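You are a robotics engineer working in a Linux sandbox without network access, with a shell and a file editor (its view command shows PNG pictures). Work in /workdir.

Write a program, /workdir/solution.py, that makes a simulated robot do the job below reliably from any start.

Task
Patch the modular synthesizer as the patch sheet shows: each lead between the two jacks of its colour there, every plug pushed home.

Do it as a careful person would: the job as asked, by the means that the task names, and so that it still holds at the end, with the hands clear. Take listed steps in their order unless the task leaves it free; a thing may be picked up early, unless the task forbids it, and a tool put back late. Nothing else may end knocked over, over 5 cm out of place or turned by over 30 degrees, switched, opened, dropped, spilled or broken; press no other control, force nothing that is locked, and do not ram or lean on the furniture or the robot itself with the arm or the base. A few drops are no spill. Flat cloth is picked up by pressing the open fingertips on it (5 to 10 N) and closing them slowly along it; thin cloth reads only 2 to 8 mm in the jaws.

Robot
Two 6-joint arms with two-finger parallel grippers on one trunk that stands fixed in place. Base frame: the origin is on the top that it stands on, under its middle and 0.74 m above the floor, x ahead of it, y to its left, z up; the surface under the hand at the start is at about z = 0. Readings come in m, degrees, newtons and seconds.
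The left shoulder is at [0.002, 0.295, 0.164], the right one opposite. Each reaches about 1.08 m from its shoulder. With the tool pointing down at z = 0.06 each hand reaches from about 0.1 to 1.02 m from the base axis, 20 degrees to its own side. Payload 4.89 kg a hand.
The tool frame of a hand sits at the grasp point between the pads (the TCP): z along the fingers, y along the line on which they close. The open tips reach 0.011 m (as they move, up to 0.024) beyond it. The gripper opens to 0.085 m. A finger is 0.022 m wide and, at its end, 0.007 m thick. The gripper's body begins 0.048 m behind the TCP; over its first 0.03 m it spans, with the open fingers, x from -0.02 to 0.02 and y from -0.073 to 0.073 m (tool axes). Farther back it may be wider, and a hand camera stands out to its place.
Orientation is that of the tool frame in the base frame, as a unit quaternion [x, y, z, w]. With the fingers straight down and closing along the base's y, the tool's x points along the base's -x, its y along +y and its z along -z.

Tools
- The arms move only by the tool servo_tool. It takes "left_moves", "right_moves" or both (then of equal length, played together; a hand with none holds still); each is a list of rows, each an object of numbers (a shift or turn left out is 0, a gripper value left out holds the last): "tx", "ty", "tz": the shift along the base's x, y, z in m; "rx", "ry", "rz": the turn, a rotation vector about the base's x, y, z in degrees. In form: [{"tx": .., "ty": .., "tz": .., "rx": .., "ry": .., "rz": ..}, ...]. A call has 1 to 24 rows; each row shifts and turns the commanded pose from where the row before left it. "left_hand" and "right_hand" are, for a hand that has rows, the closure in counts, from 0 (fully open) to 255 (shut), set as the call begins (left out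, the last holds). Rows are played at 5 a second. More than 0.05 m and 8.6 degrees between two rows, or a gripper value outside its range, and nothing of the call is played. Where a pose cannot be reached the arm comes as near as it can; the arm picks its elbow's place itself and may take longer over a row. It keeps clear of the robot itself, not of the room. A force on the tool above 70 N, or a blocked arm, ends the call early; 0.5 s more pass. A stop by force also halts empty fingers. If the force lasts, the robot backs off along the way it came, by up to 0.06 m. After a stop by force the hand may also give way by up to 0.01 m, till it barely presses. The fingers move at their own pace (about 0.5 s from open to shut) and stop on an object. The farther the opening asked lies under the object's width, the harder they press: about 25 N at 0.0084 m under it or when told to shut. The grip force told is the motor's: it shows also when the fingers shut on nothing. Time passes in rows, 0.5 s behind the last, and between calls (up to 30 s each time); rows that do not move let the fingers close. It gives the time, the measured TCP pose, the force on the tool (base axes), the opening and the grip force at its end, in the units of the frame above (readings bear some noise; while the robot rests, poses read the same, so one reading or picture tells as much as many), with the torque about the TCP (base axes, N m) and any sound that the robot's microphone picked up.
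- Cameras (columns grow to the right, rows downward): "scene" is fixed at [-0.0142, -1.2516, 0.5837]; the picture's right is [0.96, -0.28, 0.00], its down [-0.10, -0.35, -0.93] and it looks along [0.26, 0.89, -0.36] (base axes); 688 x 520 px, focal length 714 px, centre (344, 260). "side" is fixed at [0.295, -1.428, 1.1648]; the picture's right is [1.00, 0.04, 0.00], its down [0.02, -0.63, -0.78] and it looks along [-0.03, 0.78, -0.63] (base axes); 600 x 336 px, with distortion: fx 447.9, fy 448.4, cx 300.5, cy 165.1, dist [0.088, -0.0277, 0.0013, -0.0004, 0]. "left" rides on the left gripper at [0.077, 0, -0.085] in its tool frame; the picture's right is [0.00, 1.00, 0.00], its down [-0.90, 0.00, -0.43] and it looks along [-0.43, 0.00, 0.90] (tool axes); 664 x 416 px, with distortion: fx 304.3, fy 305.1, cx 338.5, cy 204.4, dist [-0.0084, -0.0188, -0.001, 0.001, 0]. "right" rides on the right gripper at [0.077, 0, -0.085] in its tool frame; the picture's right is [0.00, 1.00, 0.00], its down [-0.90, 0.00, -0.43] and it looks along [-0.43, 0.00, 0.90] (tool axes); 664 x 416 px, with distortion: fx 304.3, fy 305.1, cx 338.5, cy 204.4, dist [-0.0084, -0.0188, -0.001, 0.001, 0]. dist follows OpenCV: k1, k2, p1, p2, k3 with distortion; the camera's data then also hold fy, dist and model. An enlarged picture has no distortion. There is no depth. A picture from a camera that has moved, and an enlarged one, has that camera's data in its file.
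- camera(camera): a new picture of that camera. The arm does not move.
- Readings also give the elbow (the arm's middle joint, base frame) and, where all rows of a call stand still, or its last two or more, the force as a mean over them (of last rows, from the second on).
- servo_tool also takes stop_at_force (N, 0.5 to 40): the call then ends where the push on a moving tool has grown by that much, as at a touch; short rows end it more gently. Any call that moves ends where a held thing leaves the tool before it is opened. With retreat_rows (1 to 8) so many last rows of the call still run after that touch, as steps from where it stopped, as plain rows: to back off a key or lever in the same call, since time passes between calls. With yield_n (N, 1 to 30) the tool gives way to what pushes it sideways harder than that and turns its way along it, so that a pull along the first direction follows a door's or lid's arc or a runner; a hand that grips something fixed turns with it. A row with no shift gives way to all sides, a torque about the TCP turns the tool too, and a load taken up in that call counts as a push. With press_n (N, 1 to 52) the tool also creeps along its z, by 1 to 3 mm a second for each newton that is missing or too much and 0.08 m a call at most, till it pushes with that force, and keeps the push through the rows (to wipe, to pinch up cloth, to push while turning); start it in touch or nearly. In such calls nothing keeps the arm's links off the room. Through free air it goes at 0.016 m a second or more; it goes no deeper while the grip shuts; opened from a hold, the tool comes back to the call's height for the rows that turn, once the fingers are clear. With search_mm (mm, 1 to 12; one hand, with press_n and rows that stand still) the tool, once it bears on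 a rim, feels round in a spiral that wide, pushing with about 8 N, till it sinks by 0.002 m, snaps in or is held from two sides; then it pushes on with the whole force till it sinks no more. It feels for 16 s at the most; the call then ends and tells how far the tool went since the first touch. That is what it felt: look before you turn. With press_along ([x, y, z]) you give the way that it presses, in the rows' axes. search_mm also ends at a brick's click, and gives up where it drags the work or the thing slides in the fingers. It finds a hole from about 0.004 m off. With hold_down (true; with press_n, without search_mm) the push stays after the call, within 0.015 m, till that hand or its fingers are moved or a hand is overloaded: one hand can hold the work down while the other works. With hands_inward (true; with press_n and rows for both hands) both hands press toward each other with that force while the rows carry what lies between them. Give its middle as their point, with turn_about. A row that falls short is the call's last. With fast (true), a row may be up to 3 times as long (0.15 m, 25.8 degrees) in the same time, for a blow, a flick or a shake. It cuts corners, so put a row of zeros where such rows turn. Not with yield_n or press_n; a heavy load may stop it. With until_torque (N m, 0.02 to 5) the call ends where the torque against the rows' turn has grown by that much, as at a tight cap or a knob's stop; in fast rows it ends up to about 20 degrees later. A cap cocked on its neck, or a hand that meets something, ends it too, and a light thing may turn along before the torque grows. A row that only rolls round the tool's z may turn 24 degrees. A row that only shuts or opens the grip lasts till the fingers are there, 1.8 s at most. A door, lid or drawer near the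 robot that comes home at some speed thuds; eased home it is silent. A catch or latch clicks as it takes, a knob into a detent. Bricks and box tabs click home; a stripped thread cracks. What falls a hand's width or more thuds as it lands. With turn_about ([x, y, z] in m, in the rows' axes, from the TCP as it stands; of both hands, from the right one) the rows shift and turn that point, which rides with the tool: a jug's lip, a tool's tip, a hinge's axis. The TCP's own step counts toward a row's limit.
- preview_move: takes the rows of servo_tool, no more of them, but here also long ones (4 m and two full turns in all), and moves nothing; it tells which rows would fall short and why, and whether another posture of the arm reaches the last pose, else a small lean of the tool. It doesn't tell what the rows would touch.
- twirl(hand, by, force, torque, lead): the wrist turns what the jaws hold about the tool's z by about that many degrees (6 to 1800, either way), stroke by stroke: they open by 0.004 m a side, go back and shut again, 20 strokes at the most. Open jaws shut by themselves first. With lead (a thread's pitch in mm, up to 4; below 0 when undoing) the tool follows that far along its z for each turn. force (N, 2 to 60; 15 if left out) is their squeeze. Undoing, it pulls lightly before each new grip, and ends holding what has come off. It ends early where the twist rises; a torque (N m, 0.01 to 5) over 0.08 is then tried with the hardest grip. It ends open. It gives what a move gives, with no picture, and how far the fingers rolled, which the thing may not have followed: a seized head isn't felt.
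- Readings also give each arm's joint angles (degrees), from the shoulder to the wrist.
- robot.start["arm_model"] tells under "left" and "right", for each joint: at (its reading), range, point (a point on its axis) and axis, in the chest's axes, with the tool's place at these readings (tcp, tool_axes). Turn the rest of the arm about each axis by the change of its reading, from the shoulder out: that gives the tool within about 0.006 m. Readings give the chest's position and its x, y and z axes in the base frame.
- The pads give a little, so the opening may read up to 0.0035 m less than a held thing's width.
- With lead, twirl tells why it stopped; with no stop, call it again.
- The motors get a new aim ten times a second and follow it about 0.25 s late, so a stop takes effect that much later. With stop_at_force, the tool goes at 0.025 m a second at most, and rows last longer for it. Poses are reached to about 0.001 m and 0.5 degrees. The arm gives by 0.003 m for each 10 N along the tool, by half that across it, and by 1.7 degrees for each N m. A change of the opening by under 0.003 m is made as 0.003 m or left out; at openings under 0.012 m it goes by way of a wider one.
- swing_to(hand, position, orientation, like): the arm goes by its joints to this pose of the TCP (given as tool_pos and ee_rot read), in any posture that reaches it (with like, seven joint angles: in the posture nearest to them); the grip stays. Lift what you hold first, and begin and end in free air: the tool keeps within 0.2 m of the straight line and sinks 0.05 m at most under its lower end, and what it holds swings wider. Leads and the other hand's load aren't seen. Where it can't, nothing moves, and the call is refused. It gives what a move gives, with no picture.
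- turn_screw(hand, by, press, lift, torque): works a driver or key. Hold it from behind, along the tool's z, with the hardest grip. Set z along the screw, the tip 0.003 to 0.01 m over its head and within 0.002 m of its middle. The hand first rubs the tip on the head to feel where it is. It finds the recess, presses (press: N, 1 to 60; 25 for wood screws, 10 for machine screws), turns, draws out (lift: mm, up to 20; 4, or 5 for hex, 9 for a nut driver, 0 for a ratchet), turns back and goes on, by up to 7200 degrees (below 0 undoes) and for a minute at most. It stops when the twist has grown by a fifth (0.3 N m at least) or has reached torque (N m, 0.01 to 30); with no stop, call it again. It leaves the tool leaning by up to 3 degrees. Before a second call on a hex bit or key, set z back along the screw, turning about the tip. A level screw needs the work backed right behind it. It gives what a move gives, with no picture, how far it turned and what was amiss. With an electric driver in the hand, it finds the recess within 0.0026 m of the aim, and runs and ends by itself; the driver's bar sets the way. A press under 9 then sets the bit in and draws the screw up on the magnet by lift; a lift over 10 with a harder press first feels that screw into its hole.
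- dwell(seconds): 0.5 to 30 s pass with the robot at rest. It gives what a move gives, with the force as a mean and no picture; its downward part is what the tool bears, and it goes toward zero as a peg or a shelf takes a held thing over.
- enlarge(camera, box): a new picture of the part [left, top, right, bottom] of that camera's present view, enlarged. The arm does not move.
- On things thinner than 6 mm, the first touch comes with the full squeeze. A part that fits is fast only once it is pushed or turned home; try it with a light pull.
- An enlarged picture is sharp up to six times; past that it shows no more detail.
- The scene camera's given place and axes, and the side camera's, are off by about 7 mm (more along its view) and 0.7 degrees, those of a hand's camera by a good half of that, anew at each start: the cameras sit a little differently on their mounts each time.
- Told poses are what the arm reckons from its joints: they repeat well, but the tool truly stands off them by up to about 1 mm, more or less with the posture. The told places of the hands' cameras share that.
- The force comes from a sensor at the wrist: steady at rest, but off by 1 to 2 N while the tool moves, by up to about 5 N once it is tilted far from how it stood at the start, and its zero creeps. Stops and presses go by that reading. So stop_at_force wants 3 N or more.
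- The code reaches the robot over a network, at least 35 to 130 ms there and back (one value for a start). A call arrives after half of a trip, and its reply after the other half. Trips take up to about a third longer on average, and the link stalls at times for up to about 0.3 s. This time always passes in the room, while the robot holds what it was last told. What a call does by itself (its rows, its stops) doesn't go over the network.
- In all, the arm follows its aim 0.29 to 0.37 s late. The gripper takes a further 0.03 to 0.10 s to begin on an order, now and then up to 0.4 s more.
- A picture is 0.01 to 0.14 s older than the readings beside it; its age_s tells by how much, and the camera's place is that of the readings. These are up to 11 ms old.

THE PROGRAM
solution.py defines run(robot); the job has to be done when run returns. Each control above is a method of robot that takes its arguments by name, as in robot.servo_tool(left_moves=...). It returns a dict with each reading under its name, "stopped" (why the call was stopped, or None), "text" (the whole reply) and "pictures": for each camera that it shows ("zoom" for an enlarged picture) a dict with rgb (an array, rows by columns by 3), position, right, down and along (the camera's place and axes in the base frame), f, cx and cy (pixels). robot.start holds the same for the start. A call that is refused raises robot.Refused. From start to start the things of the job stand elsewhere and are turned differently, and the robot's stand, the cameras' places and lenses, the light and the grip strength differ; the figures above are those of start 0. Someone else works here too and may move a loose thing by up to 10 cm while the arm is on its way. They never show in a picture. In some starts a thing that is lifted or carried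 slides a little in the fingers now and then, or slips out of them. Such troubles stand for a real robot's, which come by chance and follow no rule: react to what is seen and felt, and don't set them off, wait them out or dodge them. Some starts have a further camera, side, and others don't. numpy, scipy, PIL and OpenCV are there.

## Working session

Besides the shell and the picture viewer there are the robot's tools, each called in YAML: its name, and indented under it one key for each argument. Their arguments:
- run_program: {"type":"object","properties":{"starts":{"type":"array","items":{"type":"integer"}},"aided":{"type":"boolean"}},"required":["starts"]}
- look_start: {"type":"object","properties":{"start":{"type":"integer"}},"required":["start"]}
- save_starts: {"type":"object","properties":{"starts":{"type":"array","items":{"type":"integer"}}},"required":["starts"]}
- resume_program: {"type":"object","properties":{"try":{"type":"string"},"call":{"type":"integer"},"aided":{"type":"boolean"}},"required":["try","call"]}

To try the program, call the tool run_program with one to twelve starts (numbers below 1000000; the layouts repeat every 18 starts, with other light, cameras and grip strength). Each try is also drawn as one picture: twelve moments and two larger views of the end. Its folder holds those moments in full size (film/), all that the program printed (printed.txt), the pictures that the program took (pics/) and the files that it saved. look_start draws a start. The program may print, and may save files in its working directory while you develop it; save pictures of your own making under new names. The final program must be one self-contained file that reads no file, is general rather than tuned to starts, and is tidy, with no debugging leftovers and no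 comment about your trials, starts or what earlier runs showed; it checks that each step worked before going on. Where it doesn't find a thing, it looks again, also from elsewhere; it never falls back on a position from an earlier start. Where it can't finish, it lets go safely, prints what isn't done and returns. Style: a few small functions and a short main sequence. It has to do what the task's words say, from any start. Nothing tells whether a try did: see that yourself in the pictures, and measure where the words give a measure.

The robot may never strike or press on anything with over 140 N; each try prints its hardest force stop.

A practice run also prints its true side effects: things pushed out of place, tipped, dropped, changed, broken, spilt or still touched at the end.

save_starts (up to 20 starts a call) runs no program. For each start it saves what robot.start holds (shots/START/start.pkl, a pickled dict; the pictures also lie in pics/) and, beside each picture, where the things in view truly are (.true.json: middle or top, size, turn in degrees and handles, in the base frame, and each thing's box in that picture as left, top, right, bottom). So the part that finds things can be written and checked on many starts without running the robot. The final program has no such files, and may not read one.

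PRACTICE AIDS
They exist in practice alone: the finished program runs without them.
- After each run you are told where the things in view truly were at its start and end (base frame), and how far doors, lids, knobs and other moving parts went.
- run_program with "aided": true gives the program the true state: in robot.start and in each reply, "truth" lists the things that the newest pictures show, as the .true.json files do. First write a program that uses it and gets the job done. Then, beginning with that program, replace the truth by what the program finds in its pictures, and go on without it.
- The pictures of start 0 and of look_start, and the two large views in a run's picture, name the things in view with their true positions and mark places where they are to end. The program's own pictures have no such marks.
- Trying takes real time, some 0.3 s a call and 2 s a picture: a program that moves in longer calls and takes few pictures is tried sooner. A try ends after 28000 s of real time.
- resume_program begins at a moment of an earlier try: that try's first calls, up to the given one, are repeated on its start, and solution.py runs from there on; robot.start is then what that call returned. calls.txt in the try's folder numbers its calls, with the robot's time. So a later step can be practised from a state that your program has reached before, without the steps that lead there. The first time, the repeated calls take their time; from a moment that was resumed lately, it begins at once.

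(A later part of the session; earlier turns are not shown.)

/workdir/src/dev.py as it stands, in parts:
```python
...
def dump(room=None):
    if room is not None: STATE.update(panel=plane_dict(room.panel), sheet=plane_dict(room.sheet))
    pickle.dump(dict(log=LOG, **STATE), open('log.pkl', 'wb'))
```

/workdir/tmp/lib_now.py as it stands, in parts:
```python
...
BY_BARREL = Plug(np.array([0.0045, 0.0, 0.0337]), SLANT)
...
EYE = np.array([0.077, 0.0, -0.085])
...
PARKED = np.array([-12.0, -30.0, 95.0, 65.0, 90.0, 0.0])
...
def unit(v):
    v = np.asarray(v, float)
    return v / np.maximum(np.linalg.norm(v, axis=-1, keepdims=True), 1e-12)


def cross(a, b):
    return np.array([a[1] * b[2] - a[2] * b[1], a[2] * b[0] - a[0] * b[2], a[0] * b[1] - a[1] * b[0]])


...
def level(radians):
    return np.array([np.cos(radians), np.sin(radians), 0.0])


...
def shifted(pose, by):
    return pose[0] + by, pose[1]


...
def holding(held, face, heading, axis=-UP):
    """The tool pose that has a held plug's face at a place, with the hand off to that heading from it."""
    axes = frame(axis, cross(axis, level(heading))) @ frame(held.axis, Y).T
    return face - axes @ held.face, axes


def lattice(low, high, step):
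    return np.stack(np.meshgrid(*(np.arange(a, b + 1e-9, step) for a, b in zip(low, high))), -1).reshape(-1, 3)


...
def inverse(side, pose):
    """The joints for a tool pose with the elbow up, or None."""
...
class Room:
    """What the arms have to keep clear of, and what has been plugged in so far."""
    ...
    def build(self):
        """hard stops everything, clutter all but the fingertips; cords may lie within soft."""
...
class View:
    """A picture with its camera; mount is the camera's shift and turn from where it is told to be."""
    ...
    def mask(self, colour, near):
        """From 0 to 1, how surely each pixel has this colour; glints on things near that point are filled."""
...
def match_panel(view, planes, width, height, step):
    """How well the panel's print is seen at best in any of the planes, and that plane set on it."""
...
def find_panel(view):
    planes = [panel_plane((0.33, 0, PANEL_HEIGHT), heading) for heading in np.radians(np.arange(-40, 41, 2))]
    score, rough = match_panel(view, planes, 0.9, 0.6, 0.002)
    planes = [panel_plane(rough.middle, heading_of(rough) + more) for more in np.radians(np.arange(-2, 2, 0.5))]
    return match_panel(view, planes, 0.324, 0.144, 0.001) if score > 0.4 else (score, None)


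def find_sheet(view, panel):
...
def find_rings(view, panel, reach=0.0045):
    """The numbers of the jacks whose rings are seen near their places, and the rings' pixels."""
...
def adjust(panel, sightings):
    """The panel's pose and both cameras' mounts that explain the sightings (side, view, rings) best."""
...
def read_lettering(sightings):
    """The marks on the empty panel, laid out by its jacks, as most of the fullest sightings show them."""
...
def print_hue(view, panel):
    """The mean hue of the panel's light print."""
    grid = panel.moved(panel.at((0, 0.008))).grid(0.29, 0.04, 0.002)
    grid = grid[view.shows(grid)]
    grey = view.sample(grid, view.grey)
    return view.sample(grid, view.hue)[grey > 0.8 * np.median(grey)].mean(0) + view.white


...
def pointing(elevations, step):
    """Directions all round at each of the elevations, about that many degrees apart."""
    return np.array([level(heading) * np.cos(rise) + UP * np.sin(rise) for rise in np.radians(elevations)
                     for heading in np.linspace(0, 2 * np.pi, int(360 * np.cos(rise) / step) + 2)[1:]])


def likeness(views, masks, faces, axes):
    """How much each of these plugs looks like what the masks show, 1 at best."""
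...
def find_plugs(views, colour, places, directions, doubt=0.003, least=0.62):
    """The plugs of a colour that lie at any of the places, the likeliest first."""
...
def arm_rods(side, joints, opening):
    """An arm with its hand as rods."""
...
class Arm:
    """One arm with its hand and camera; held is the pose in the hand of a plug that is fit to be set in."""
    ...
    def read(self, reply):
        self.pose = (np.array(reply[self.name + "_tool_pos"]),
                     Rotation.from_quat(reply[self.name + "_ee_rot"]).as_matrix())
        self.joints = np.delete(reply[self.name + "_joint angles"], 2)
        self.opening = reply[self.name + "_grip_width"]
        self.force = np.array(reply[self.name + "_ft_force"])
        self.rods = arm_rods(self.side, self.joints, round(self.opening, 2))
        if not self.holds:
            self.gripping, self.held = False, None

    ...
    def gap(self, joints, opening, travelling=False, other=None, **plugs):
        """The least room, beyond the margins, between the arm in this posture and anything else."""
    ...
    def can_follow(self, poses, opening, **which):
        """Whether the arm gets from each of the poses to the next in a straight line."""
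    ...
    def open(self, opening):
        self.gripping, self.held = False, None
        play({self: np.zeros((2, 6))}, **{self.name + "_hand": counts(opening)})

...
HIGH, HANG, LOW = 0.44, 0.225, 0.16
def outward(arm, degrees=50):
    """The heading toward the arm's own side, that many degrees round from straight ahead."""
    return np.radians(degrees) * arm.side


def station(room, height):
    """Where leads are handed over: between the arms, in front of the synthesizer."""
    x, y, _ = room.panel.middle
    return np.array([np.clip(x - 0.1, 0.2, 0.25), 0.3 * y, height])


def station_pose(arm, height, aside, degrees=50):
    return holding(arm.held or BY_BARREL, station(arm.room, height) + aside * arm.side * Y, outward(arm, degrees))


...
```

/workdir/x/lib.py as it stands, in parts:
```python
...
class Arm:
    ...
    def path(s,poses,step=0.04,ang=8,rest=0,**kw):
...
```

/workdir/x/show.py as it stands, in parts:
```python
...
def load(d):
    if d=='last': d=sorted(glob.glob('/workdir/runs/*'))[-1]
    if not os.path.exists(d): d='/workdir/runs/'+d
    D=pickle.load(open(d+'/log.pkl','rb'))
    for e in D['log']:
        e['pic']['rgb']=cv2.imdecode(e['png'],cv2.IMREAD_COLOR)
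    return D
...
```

```bash
cd /workdir; head -5 runs/029_start106/calls.txt; grep -n -i "stop\|force" runs/029_start106/calls.txt | grep -v stop_at_force | head; wc -l runs/029_start102/calls.txt; sed -n 380,520p runs/029_start102/calls.txt | cut -c1-200
```

```text
1 1.6 s servo_tool
2 3.2 s servo_tool
3 4.9 s servo_tool
4 6.5 s servo_tool
5 8.8 s servo_tool
1997 runs/029_start102/calls.txt
380 792.2 s enlarge
381 794.8 s servo_tool
382 794.8 s enlarge
383 798.3 s servo_tool
384 799.5 s servo_tool
385 799.6 s enlarge
386 802.3 s servo_tool
387 802.4 s enlarge
388 805.8 s servo_tool
389 807.4 s servo_tool
390 808.7 s servo_tool
391 808.8 s enlarge
392 808.9 s enlarge
393 812.9 s servo_tool
394 816.8 s servo_tool
395 818.0 s servo_tool
396 818.1 s enlarge
397 821.2 s servo_tool
398 823.2 s servo_tool
399 824.5 s servo_tool
400 824.5 s enlarge
401 825.8 s servo_tool
402 826.9 s servo_tool
403 828.1 s servo_tool
404 831.4 s servo_tool
405 834.3 s servo_tool
406 836.2 s servo_tool
407 837.9 s servo_tool
408 839.7 s servo_tool
409 850.3 s servo_tool
410 855.2 s servo_tool
411 856.5 s servo_tool
412 861.9 s servo_tool
413 866.9 s servo_tool
414 867.0 s enlarge
415 870.1 s servo_tool
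416 872.1 s servo_tool
417 873.4 s servo_tool
418 873.4 s enlarge
419 874.5 s servo_tool
420 875.6 s servo_tool
421 876.9 s servo_tool
422 879.5 s servo_tool
423 881.2 s servo_tool
424 884.1 s servo_tool
425 885.9 s servo_tool
426 887.6 s servo_tool
427 889.5 s servo_tool
428 900.1 s servo_tool
429 904.6 s servo_tool
430 905.9 s servo_tool
431 909.5 s servo_tool
432 909.6 s enlarge
433 912.1 s servo_tool
434 912.1 s enlarge
435 914.5 s servo_tool
436 914.5 s enlarge
437 920.5 s servo_tool
438 921.8 s servo_tool
439 924.0 s servo_tool
440 924.1 s enlarge
441 925.6 s servo_tool
442 928.9 s servo_tool
443 930.1 s servo_tool
444 935.2 s servo_tool
445 940.2 s servo_tool
446 945.1 s servo_tool
447 950.0 s servo_tool
448 954.3 s servo_tool
449 958.6 s servo_tool
450 960.2 s servo_tool
451 960.3 s enlarge
452 962.8 s servo_tool
453 962.9 s enlarge
454 965.1 s servo_tool
455 966.8 s servo_tool
456 968.1 s servo_tool
457 968.1 s enlarge
458 970.9 s servo_tool
459 970.9 s enlarge
460 974.1 s servo_tool
461 975.8 s servo_tool
462 977.2 s servo_tool
463 977.3 s enlarge
464 981.5 s servo_tool
465 982.8 s servo_tool
466 985.4 s servo_tool
467 987.3 s servo_tool
468 988.6 s servo_tool
469 988.6 s enlarge
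470 991.1 s servo_tool
471 991.2 s enlarge
472 994.7 s servo_tool
473 996.0 s servo_tool
474 996.1 s enlarge
475 998.8 s servo_tool
476 998.9 s enlarge
477 1002.0 s servo_tool
478 1003.7 s servo_tool
479 1005.0 s servo_tool
480 1005.0 s enlarge
481 1006.4 s servo_tool
482 1008.6 s servo_tool
483 1012.3 s servo_tool
484 1013.6 s servo_tool
485 1013.7 s enlarge
486 1016.2 s servo_tool
487 1016.2 s enlarge
488 1018.1 s servo_tool
489 1019.4 s servo_tool
490 1019.5 s enlarge
491 1022.2 s servo_tool
492 1022.2 s enlarge
493 1025.4 s servo_tool
494 1027.1 s servo_tool
495 1028.5 s servo_tool
496 1029.8 s servo_tool
497 1032.1 s servo_tool
498 1036.0 s servo_tool
499 1039.9 s servo_tool
500 1041.3 s servo_tool
501 1045.7 s servo_tool
502 1050.0 s servo_tool
503 1051.6 s servo_tool
504 1051.7 s enlarge
505 1054.2 s servo_tool
506 1054.2 s enlarge
507 1057.8 s servo_tool
508 1059.2 s servo_tool
509 1059.3 s enlarge
510 1062.0 s servo_tool
511 1062.1 s enlarge
512 1065.3 s servo_tool
513 1067.0 s servo_tool
514 1068.4 s servo_tool
515 1069.9 s servo_tool
516 1072.1 s servo_tool
517 1075.8 s servo_tool
518 1077.3 s servo_tool
519 1077.4 s enlarge
520 1079.9 s servo_tool
```

View /workdir/runs/029_start102/film.png

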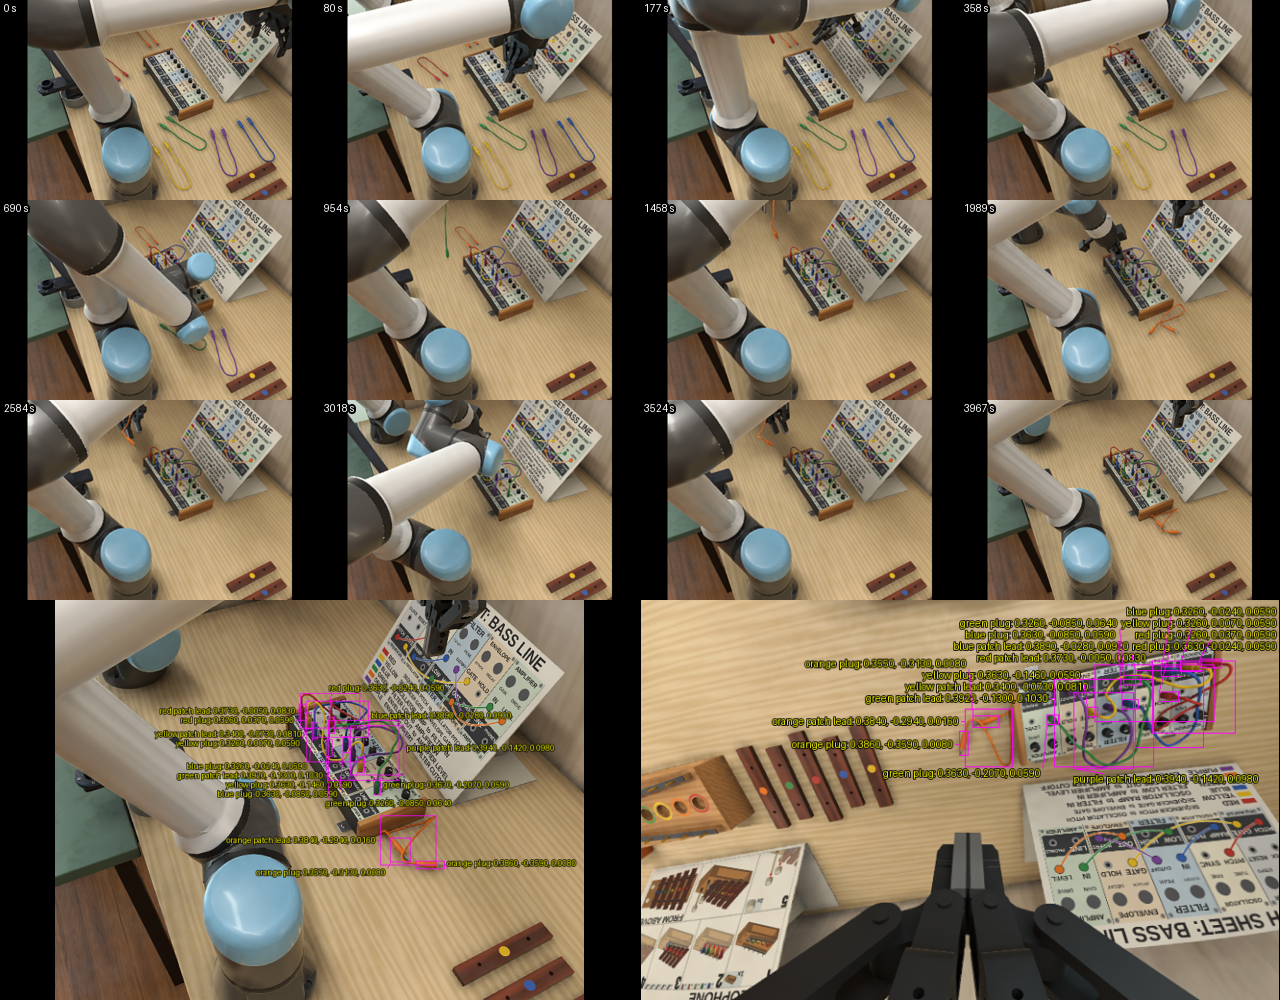

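```bash
cd /workdir && cat > x/raw.py <<'EOF'
import sys,glob,cv2,numpy as np,os
run,cols,scale,lo,hi=sys.argv[1],int(sys.argv[2]),float(sys.argv[3]),int(sys.argv[4]),int(sys.argv[5])
fs=sorted((int(os.path.basename(f).split('_')[0]),f) for f in glob.glob(f'runs/{run}/pics/*.png'))
ims=[]
for n,f in fs:
    if lo<=n<=hi:
        im=cv2.resize(cv2.imread(f),(int(664*scale),int(416*scale)),interpolation=cv2.INTER_AREA)
        cv2.putText(im,str(n),(4,16),0,0.55,(0,255,255),2); ims.append(im)
while len(ims)%cols: ims.append(np.zeros_like(ims[0]))
cv2.imwrite('tmp/a.png',np.vstack([np.hstack(ims[i:i+cols]) for i in range(0,len(ims),cols)]))
print(len(ims))
EOF
ls runs/029_start102/pics | grep png | tr '\n' ' ' | cut -c1-3000; cat runs/029_start102/printed.txt | head -5; python x/raw.py 029_start102 6 0.36 430 620; ls runs/029_start102/film
```

```text
000_left.png 000_right.png 000_scene.png 000_side.png 011_left.png 014_zoom.png 016_zoom.png 019_zoom.png 021_zoom.png 024_zoom.png 026_zoom.png 029_zoom.png 034_zoom.png 037_zoom.png 039_zoom.png 042_zoom.png 044_zoom.png 047_zoom.png 050_zoom.png 051_zoom.png 054_zoom.png 056_zoom.png 060_zoom.png 062_zoom.png 065_zoom.png 067_zoom.png 075_zoom.png 087_zoom.png 090_zoom.png 093_zoom.png 095_zoom.png 1001_zoom.png 1003_zoom.png 1005_zoom.png 1007_zoom.png 1009_zoom.png 100_zoom.png 1011_zoom.png 1026_zoom.png 1029_zoom.png 1032_zoom.png 1034_zoom.png 107_zoom.png 110_zoom.png 1121_zoom.png 1123_zoom.png 1125_zoom.png 1128_zoom.png 1130_zoom.png 1132_zoom.png 1135_zoom.png 1137_zoom.png 1139_zoom.png 113_zoom.png 1141_zoom.png 1146_zoom.png 1155_zoom.png 1157_zoom.png 115_zoom.png 1160_zoom.png 1162_zoom.png 1166_zoom.png 1172_zoom.png 1174_zoom.png 1178_zoom.png 1180_zoom.png 1184_zoom.png 1185_zoom.png 1191_zoom.png 1195_zoom.png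 119_zoom.png 121_zoom.png 1230_zoom.png 1234_zoom.png 124_zoom.png 1268_zoom.png 1273_zoom.png 127_zoom.png 1304_zoom.png 1308_zoom.png 131_zoom.png 132_zoom.png 1344_zoom.png 1346_zoom.png 1350_zoom.png 1352_zoom.png 1357_zoom.png 1358_zoom.png 1363_zoom.png 1367_zoom.png 1380_zoom.png 1384_zoom.png 139_zoom.png 1412_zoom.png 1416_zoom.png 143_zoom.png 1448_zoom.png 1452_zoom.png 1483_zoom.png 1487_zoom.png 1524_zoom.png 1534_zoom.png 1536_zoom.png 1540_zoom.png 1542_zoom.png 1545_zoom.png 1547_zoom.png 1550_zoom.png 1552_zoom.png 1561_zoom.png 1563_zoom.png 1567_zoom.png 1569_zoom.png 1572_zoom.png 1574_zoom.png 1577_zoom.png 1579_zoom.png 158_zoom.png 1595_zoom.png 1597_zoom.png 1600_zoom.png 1602_zoom.png 163_zoom.png 1690_zoom.png 1692_zoom.png 1694_zoom.png 1696_zoom.png 1698_zoom.png 1701_zoom.png 1703_zoom.png 1705_zoom.png 1707_zoom.png 1712_zoom.png 1721_zoom.png 1723_zoom.png 1727_zoom.png 1729_zoom.png 1732_zoom.png 1734_zoom.png 1737_zoom.png 1739_zoom.png 1744_zoom.png 1751_zoom.png 1753_zoom.png 1755_zoom.png 1757_zoom.png 1759_zoom.png 1761_zoom.png 1765_zoom.png 1767_zoom.png 1771_zoom.png 1773_zoom.png 1776_zoom.png 1778_zoom.png 178_zoom.png 1793_zoom.png 1795_zoom.png 1799_zoom.png 1801_zoom.png 180_zoom.png 1811_zoom.png 1813_zoom.png 1815_zoom.png 1817_zoom.png 1819_zoom.png 1821_zoom.png 1823_zoom.png 1825_zoom.png 182_zoom.png 1835_zoom.png 1837_zoom.png 1839_zoom.png 1841_zoom.png 1843_zoom.png 1845_zoom.png 1849_zoom.png 1851_zoom.png 1854_zoom.png 1856_zoom.png 1859_zoom.png 1861_zoom.png 1876_zoom.png 1878_zoom.png 187_zoom.png 1889_zoom.png 1891_zoom.png 1893_zoom.png 1895_zoom.png 1897_zoom.png 1899_zoom.png 1901_zoom.png 1903_zoom.png 1913_zoom.png 1915_zoom.png 1917_zoom.png 1919_zoom.png 1921_zoom.png 1923_zoom.png 1927_zoom.png 1929_zoom.png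 1932_zoom.png 1934_zoom.png 1937_zoom.png 1939_zoom.png 1953_zoom.png 1955_zoom.png 1967_zoom.png 1969_zoom.png 1971_zoom.png 1973_zoom.png 1975_zoom.png 1977_zoom.png 1979_zoom.png 1981_zoom.png 1991_zoom.png 1993_zoom.png 1995_zoom.png 1997_zoom.
Trouble: the left arm has no free posture.
Trouble: the left arm has no free posture.
Trouble: the plug in jack 4 does not go home.
Trouble: the plug in jack 4 does not go home.
Trouble: the hanging orange plug was not caught well.
48
00_0s.png
01_80s.png
02_177s.png
03_358s.png
04_690s.png
05_954s.png
06_1458s.png
07_1989s.png
08_2584s.png
09_3018s.png
10_3524s.png
11_3967s.png
```

View /workdir/tmp/a.png

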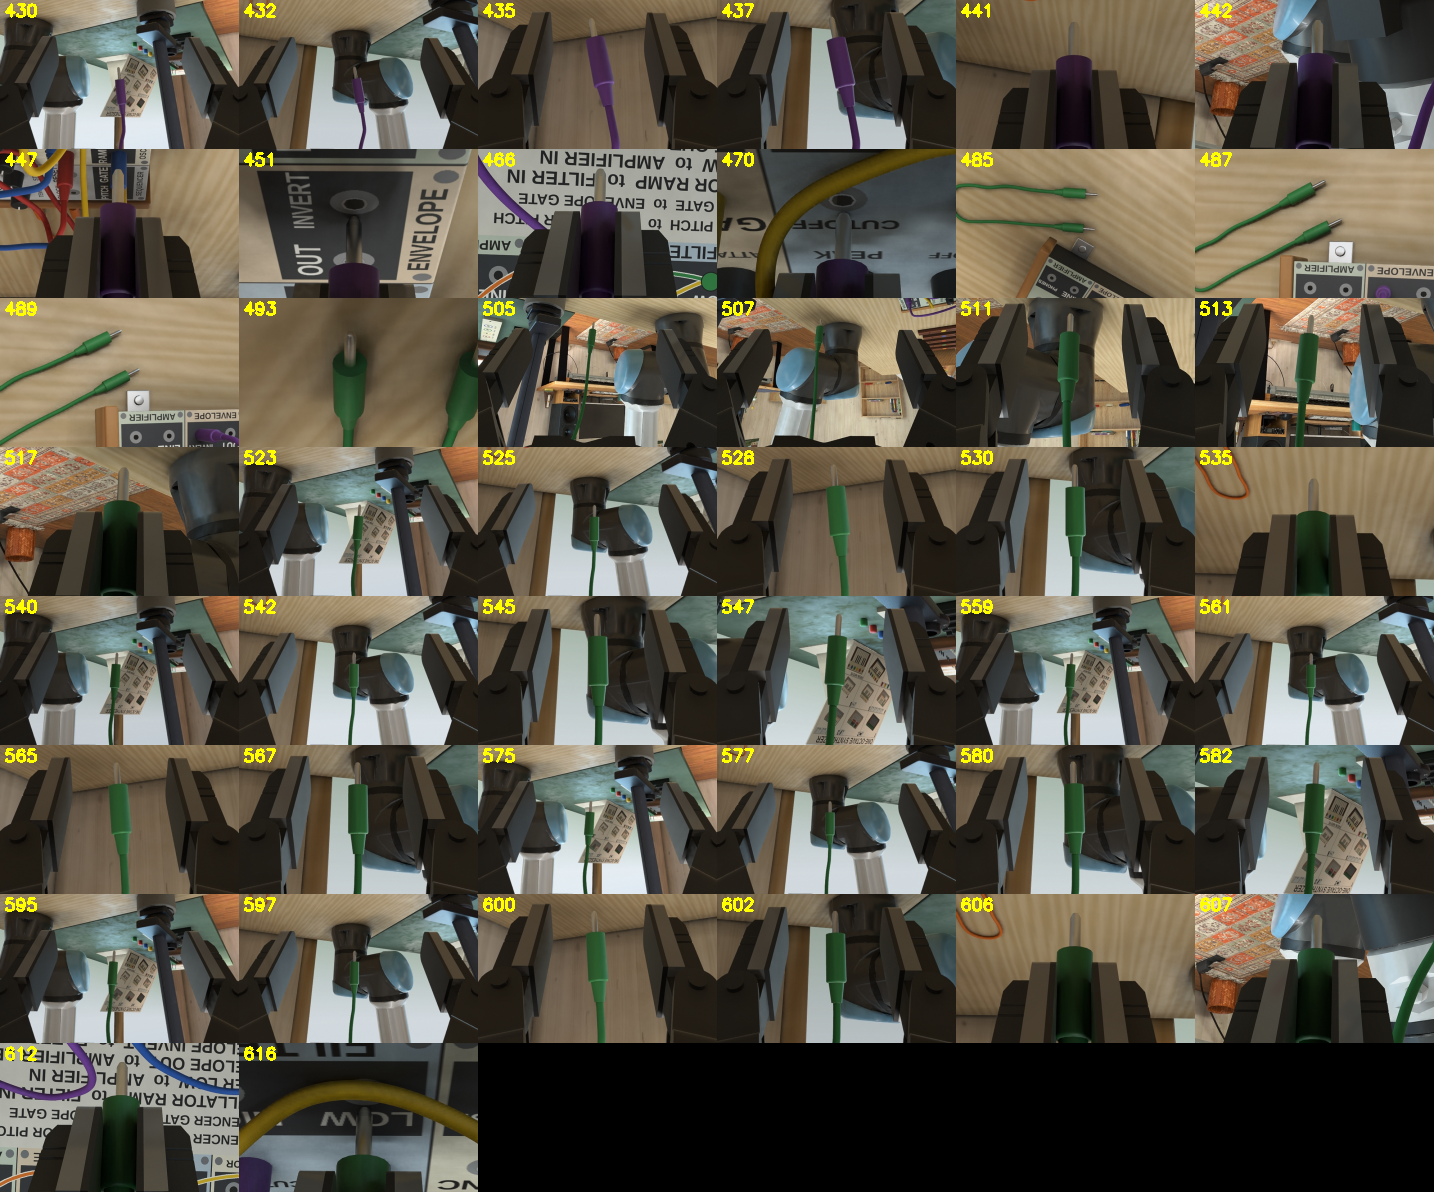

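```bash
cd /workdir && python x/raw.py 029_start102 7 0.31 616 1040; cp tmp/a.png tmp/b.png;  python x/raw.py 029_start102 7 0.31 1120 1610
```

```text
98
70
```

View /workdir/tmp/b.png

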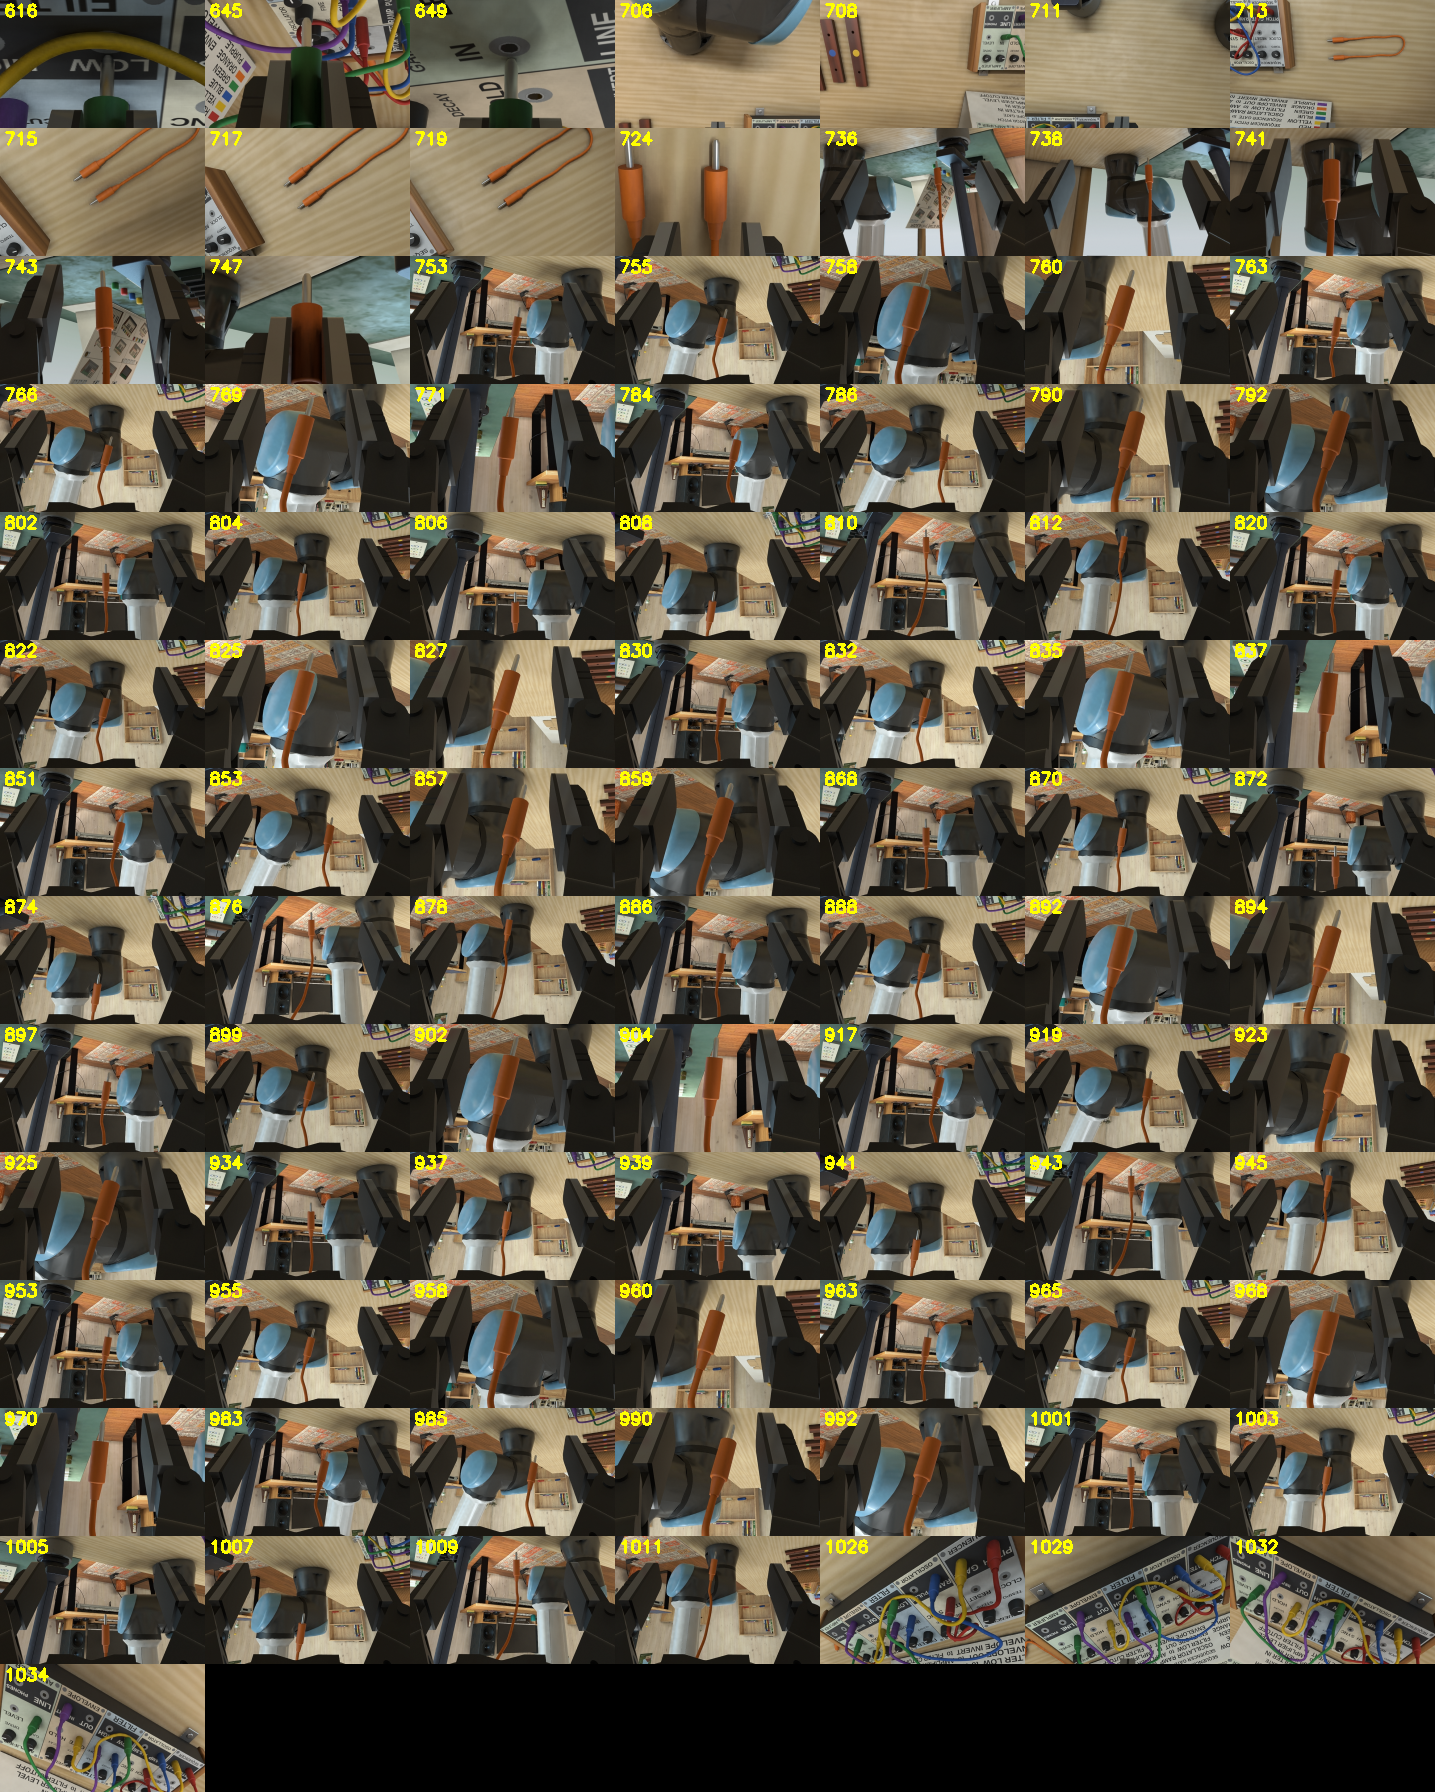

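View /workdir/tmp/a.png

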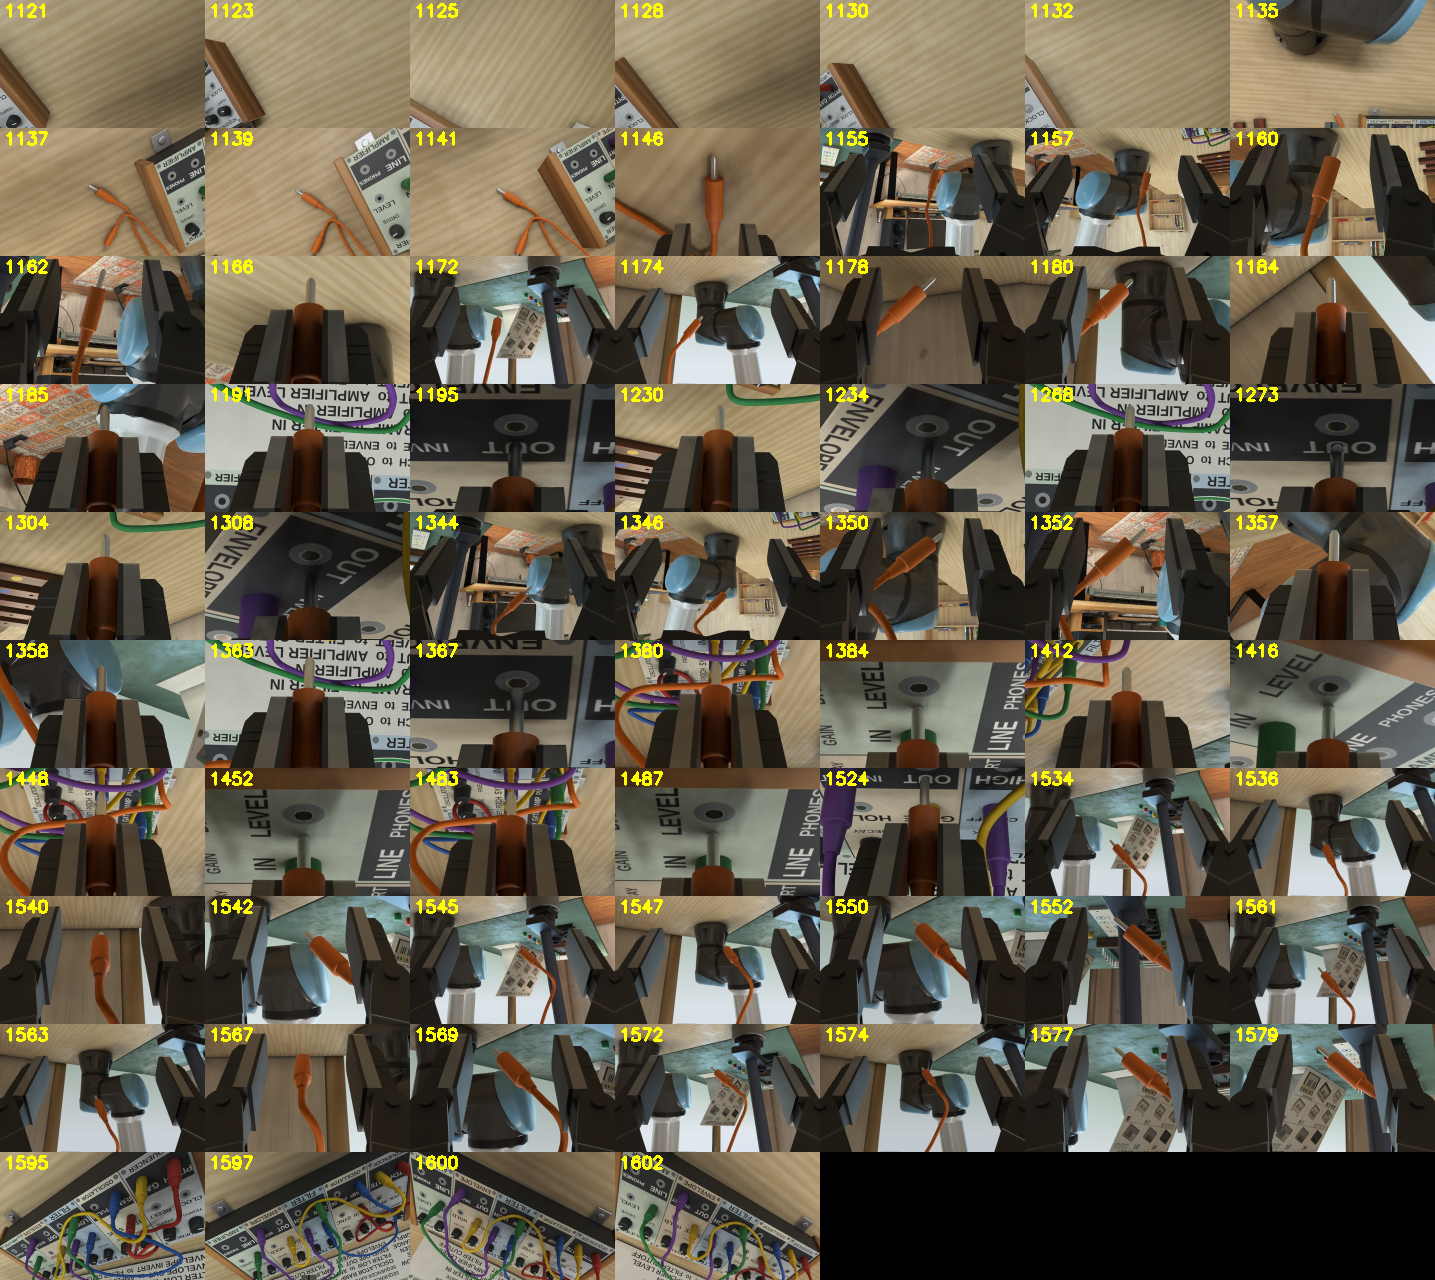

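```bash
cd /workdir && cat runs/029_start102/pics/758_zoom.json; cat > x/off.py <<'EOF'
import sys,glob,json,os,cv2,numpy as np
sys.path.insert(0,'/workdir/tmp'); 
from lib_now import *
np.set_printoptions(precision=4,suppress=True,linewidth=200)
def pic(run,n):
    f=glob.glob(f'/workdir/runs/{run}/pics/{n:03d}_*.png')[0]
    d=json.load(open(f[:-3]+'json')); d={k:(np.array(v) if isinstance(v,list) else v) for k,v in d.items()}
    d['rgb']=cv2.imread(f)[...,::-1].copy(); return d
def numbers(run):
    return sorted({int(os.path.basename(f).split('_')[0]) for f in glob.glob(f'/workdir/runs/{run}/pics/*.png')})[1:]
def tool(p):
    y=unit(p['right']); along=unit(p['along']); down=cross(along,y)
    a=unit([-0.43,0,0.9026]); local=np.column_stack([Y,cross(a,Y),a])
    axes=np.column_stack([y,down,along])@local.T
    return p['position']-axes@EYE,axes
EOF
python - <<'EOF'
import sys; sys.path.insert(0,'/workdir/x')
from off import *
run='029_start102'
for n in numbers(run)[:18]:
    p=pic(run,n); print(n,p['position'],p['f'],p.get('camera'),p.get('name'))
EOF
```

```text
{"position": [0.3632, 0.0989, 0.28], "right": [0.7645, -0.6446, -0.0019], "down": [-0.3149, -0.376, 0.8715], "along": [-0.5626, -0.6656, -0.4904], "f": 887.8, "cx": 365.1, "cy": -57.2, "age_s": 0.031}11 [ 0.3002 -0.0003  0.4803] 304.3 None None
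14 [ 0.3024 -0.106   0.3978] 319.6 None None
16 [ 0.3614 -0.1065  0.2481] 417.6 None None
19 [ 0.3318 -0.1367  0.2784] 406.9 None None
21 [ 0.2317 -0.1055  0.1884] 313.2 None None
24 [0.2036 0.0633 0.1831] 581.6 None None
26 [0.2833 0.0136 0.2481] 525.2 None None
29 [ 0.3327 -0.0761  0.2785] 410.5 None None
34 [ 0.3601 -0.1053  0.2478] 417.6 None None
37 [ 0.3302 -0.0753  0.2777] 411.4 None None
39 [0.2816 0.0159 0.2482] 529.9 None None
42 [ 0.2309 -0.1051  0.1879] 311.9 None None
44 [ 0.2787 -0.2241  0.2474] 525.4 None None
47 [ 0.3303 -0.1348  0.2776] 408.4 None None
50 [ 0.3077 -0.0991  0.3984] 324.2 None None
51 [ 0.3077 -0.099   0.3983] 553.7 None None
54 [ 0.2211 -0.3399  0.4186] 487.6 None None
56 [ 0.384  -0.3795  0.4204] 505.8 None None
```

```bash
cd /workdir && cat >> x/off.py <<'EOF'
def calib(run,panel0,left,right):
    sightings=[];white={}
    for side,ns in ((1,left),(-1,right)):
        hues=[]
        for n in ns:
            v=View(pic(run,n),np.zeros(6),np.zeros(2))
            seen=match_panel(v,[panel0],0.33,0.15,0.001)[1]; rings=find_rings(v,seen)
            if len(rings[0])>=8: sightings.append((side,v,rings)); hues.append(print_hue(v,seen))
        white[side]=np.median(hues,0)
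    panel,mounts=adjust(panel0,sightings)
    return panel,mounts,white,sightings
class Fake:
    class Refused(Exception): pass
    def __init__(s):
        s.start={}
        for n in ('left','right'):
            s.start.update({n+'_tool_pos':[0,0,0],n+'_ee_rot':[0,1,0,0],n+'_joint angles':np.insert(PARKED,2,0),n+'_grip_width':0.04,n+'_ft_force':[0,0,0]})
def put(arm,pose,opening):
    arm.pose=pose; arm.joints=inverse(arm.side,pose); arm.opening=opening; arm.rods=arm_rods(arm.side,arm.joints,round(opening,2))
def world(run,left,right):
    import pickle
    f=f'/workdir/tmp/cal_{run}.pkl'
    if not os.path.exists(f):
        ns=numbers(run)
        panel0=find_panel(View(pic(run,ns[0]),np.zeros(6),np.zeros(2)))[1]
        sheet=find_sheet(View(pic(run,ns[1]),np.zeros(6),np.zeros(2)),panel0)[1]
        panel,mounts,white,s=calib(run,panel0,left,right)
        pickle.dump((panel,mounts,white,sheet,read_lettering(s)),open(f,'wb'))
    panel,mounts,white,sheet,lettering=pickle.load(open(f,'rb'))
    room=Room(); room.panel,room.sheet,room.lettering=panel,sheet,lettering; room.build()
    r=Fake(); arms=[Arm(r,s,room) for s in (1,-1)]; arms[0].other,arms[1].other=arms[::-1]
    for a in arms: a.mount,a.white=mounts[a.side],white[a.side]
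    return arms,room
EOF
cat > tmp/t90.py <<'EOF'
import sys; sys.path.insert(0,'/workdir/x')
from off import *
run='029_start102'
arms,room=world(run,[16,19,21,24,26,29],[34,37,39,42,44,47])
print(room.panel.middle,[a.mount for a in arms],[a.white for a in arms])
room.plugged={0:'r',12:'r'};room.build()
def chk(arm,colour,far,near,deg,turned=50):
    holder=arm.other; holder.held=BY_BARREL
    put(holder,station_pose(holder,HIGH,0.04,turned),0.011)
    V=lambda ns:[View(pic(run,n),arm.mount,arm.white) for n in ns]
    mid=station(room,HIGH-HANG)-0.01*X
    D=pointing([-90,-80,-68,-55],12)
    def f(views,near,reach):
        places=lattice(near-reach,near+reach+(0,0,0.02),0.003)
        r=find_plugs(views,colour,places,D,least=0.1); m=[v.mask(colour,near) for v in views]
        print('  ',[(round(likeness(views,m,p.face[None],p.axis[None])[0],2),p.face,p.axis) for p in r]); return r
    print(colour,far,near)
    r=f(V(far),mid,0.09)
    if not near: return
    r=f(V(near),r[0].face,0.03)
    put(arm,tool(pic(run,near[1])),0.04)
    if r:
        h=outward(arm,deg); g=holding(BY_BARREL,r[0].face,h,r[0].axis)
        for p in (arm.pose,shifted(g,0.04*level(h)),g):
            j=inverse(arm.side,p); print('   ',p[0],j,j is not None and arm.gap(j,0.04))
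        print('   follow',arm.can_follow([arm.pose,shifted(g,0.04*level(h)),g],0.04))
L,R=arms
chk(R,'green',(523,525),(528,530),95)
chk(R,'green',(540,542),(545,547),50)
chk(R,'green',(559,561),(565,567),95,95)
chk(L,'orange',(753,755),(758,760),70)
chk(L,'orange',(763,766),(769,771),30)
chk(L,'orange',(784,786),(790,792),70,95)
chk(L,'orange',(802,804),None,70,10)
EOF
python tmp/t90.py
```

```text
[ 0.3684 -0.1001  0.0485] [array([ 0.0058,  0.0033, -0.    ,  0.0069,  0.0001,  0.0049]), array([-0.0011, -0.0011, -0.0034,  0.0007,  0.0022,  0.0052])] [array([-0.0308,  0.0524]), array([0.0083, 0.0777])]
green (523, 525) (528, 530)
   [(np.float64(1.0), array([ 0.2455, -0.0329,  0.2193]), array([ 0.0839, -0.1557, -0.9842]))]
   [(np.float64(1.0), array([ 0.2452, -0.0333,  0.22  ]), array([ 0.05  , -0.1094, -0.9927]))]
    [ 0.2614 -0.0961  0.2494] [ 12.5905 -29.8026 131.9393 100.7401  55.1677 -92.8762] 0.1042412916340137
    [ 0.2388 -0.0853  0.2516] [ 24.6268 -35.3852 136.9609 119.6552  66.7001 -57.5011] 0.0578581294988756
    [ 0.2423 -0.0455  0.2516] [ 32.1972 -27.397  134.3429 127.9173  69.2344 -49.8037] 0.06162882112116615
   follow True
green (540, 542) (545, 547)
   [(np.float64(1.0), array([ 0.2461, -0.0281,  0.217 ]), array([ 0.0989, -0.1444, -0.9846]))]
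   [(np.float64(1.0), array([ 0.2456, -0.0276,  0.2176]), array([ 0.0447, -0.0934, -0.9946]))]
    [ 0.302  -0.0604  0.2471] [  21.871    -3.5159  108.808    81.9973   63.0955 -133.5763] 0.09106769551779616
    [ 0.28   -0.0674  0.2492] [  21.9659  -13.6145  117.9904   93.1716   62.7695 -110.3682] 0.08026647088048151
    [ 0.2543 -0.0367  0.2492] [  27.8003  -13.0672  118.3717   97.1253   61.7861 -103.8707] 0.04830051327313628
   follow True
green (559, 561) (565, 567)
   [(np.float64(1.0), array([ 0.2425, -0.0242,  0.2166]), array([ 0.0956, -0.1425, -0.9852]))]
   [(np.float64(1.0), array([ 0.2423, -0.0246,  0.2173]), array([ 0.0383, -0.0853, -0.9956]))]
    [ 0.2586 -0.0861  0.246 ] [ 14.8827 -28.7252 132.3178 103.8508  55.3259 -89.9715] 0.10706615609988127
    [ 0.2363 -0.0774  0.2487] [ 25.2301 -34.5501 137.5836 121.5183  65.4015 -56.4168] 0.06215768061169581
    [ 0.2398 -0.0376  0.2487] [ 32.6725 -26.4743 134.8761 129.9066  67.9503 -48.8004] 0.06026756395935558
   follow True
orange (753, 755) (758, 760)
   [(np.float64(0.9), array([ 0.2478, -0.0357,  0.2241]), array([ 0.2469, -0.1061, -0.9632]))]
   [(np.float64(0.92), array([ 0.2486, -0.0337,  0.2237]), array([ 0.328 ,  0.1278, -0.936 ]))]
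    [0.2597 0.0281 0.2546] [ 25.5454 -22.1058 130.6456 119.7876  56.5331 -70.987 ] 0.013069786252501839
    [0.2567 0.0147 0.2554] [ 37.7478 -19.987  129.0559 130.5883  74.1555 -72.2461] -0.006904027245169073
    [ 0.243  -0.0229  0.2554] [ 44.179  -14.9776 126.1745 134.2705  76.5979 -66.0968] 0.005467710912451976
   follow False
orange (763, 766) (769, 771)
   [(np.float64(0.9), array([ 0.2476, -0.0358,  0.224 ]), array([ 0.2587, -0.0824, -0.9624]))]
   [(np.float64(0.95), array([ 0.2476, -0.0349,  0.2241]), array([ 0.2619, -0.0699, -0.9626]))]
    [ 0.3122 -0.0253  0.2545] [  33.7796   11.4192   90.7531   75.5714   66.6555 -141.4994] 0.04615819615953737
    [ 0.2873 -0.0046  0.2561] [  31.8225   -6.9061  113.0654  103.9627   63.7766 -121.0819] 0.05505471779360034
    [ 0.2526 -0.0246  0.2561] [  36.712    -7.5797  114.2849  106.9228   63.692  -115.6298] 0.03746626803871997
   follow True
orange (784, 786) (790, 792)
   [(np.float64(0.94), array([ 0.2702, -0.0437,  0.2205]), array([ 0.1219, -0.2244, -0.9669]))]
   [(np.float64(1.0), array([ 0.2397, -0.0249,  0.1991]), array([ 0.361 ,  0.1694, -0.917 ]))]
    [0.2635 0.0257 0.2303] [ 24.9163 -13.9482 125.1021 107.608   55.2605 -96.3135] 0.038860114448959995
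    [0.2464 0.0222 0.231 ] [ 40.2798 -19.8934 132.5854 134.9657  78.3149 -70.2218] -0.011471325020395204
    [ 0.2327 -0.0154  0.231 ] [ 46.7467 -14.5551 129.4014 138.2183  80.8257 -64.1615] 0.00422084661793283
   follow False
orange (802, 804) None
   [(np.float64(0.45), array([ 0.2261, -0.0446,  0.219 ]), array([ 0.1051,  0.1178, -0.9875]))]
```

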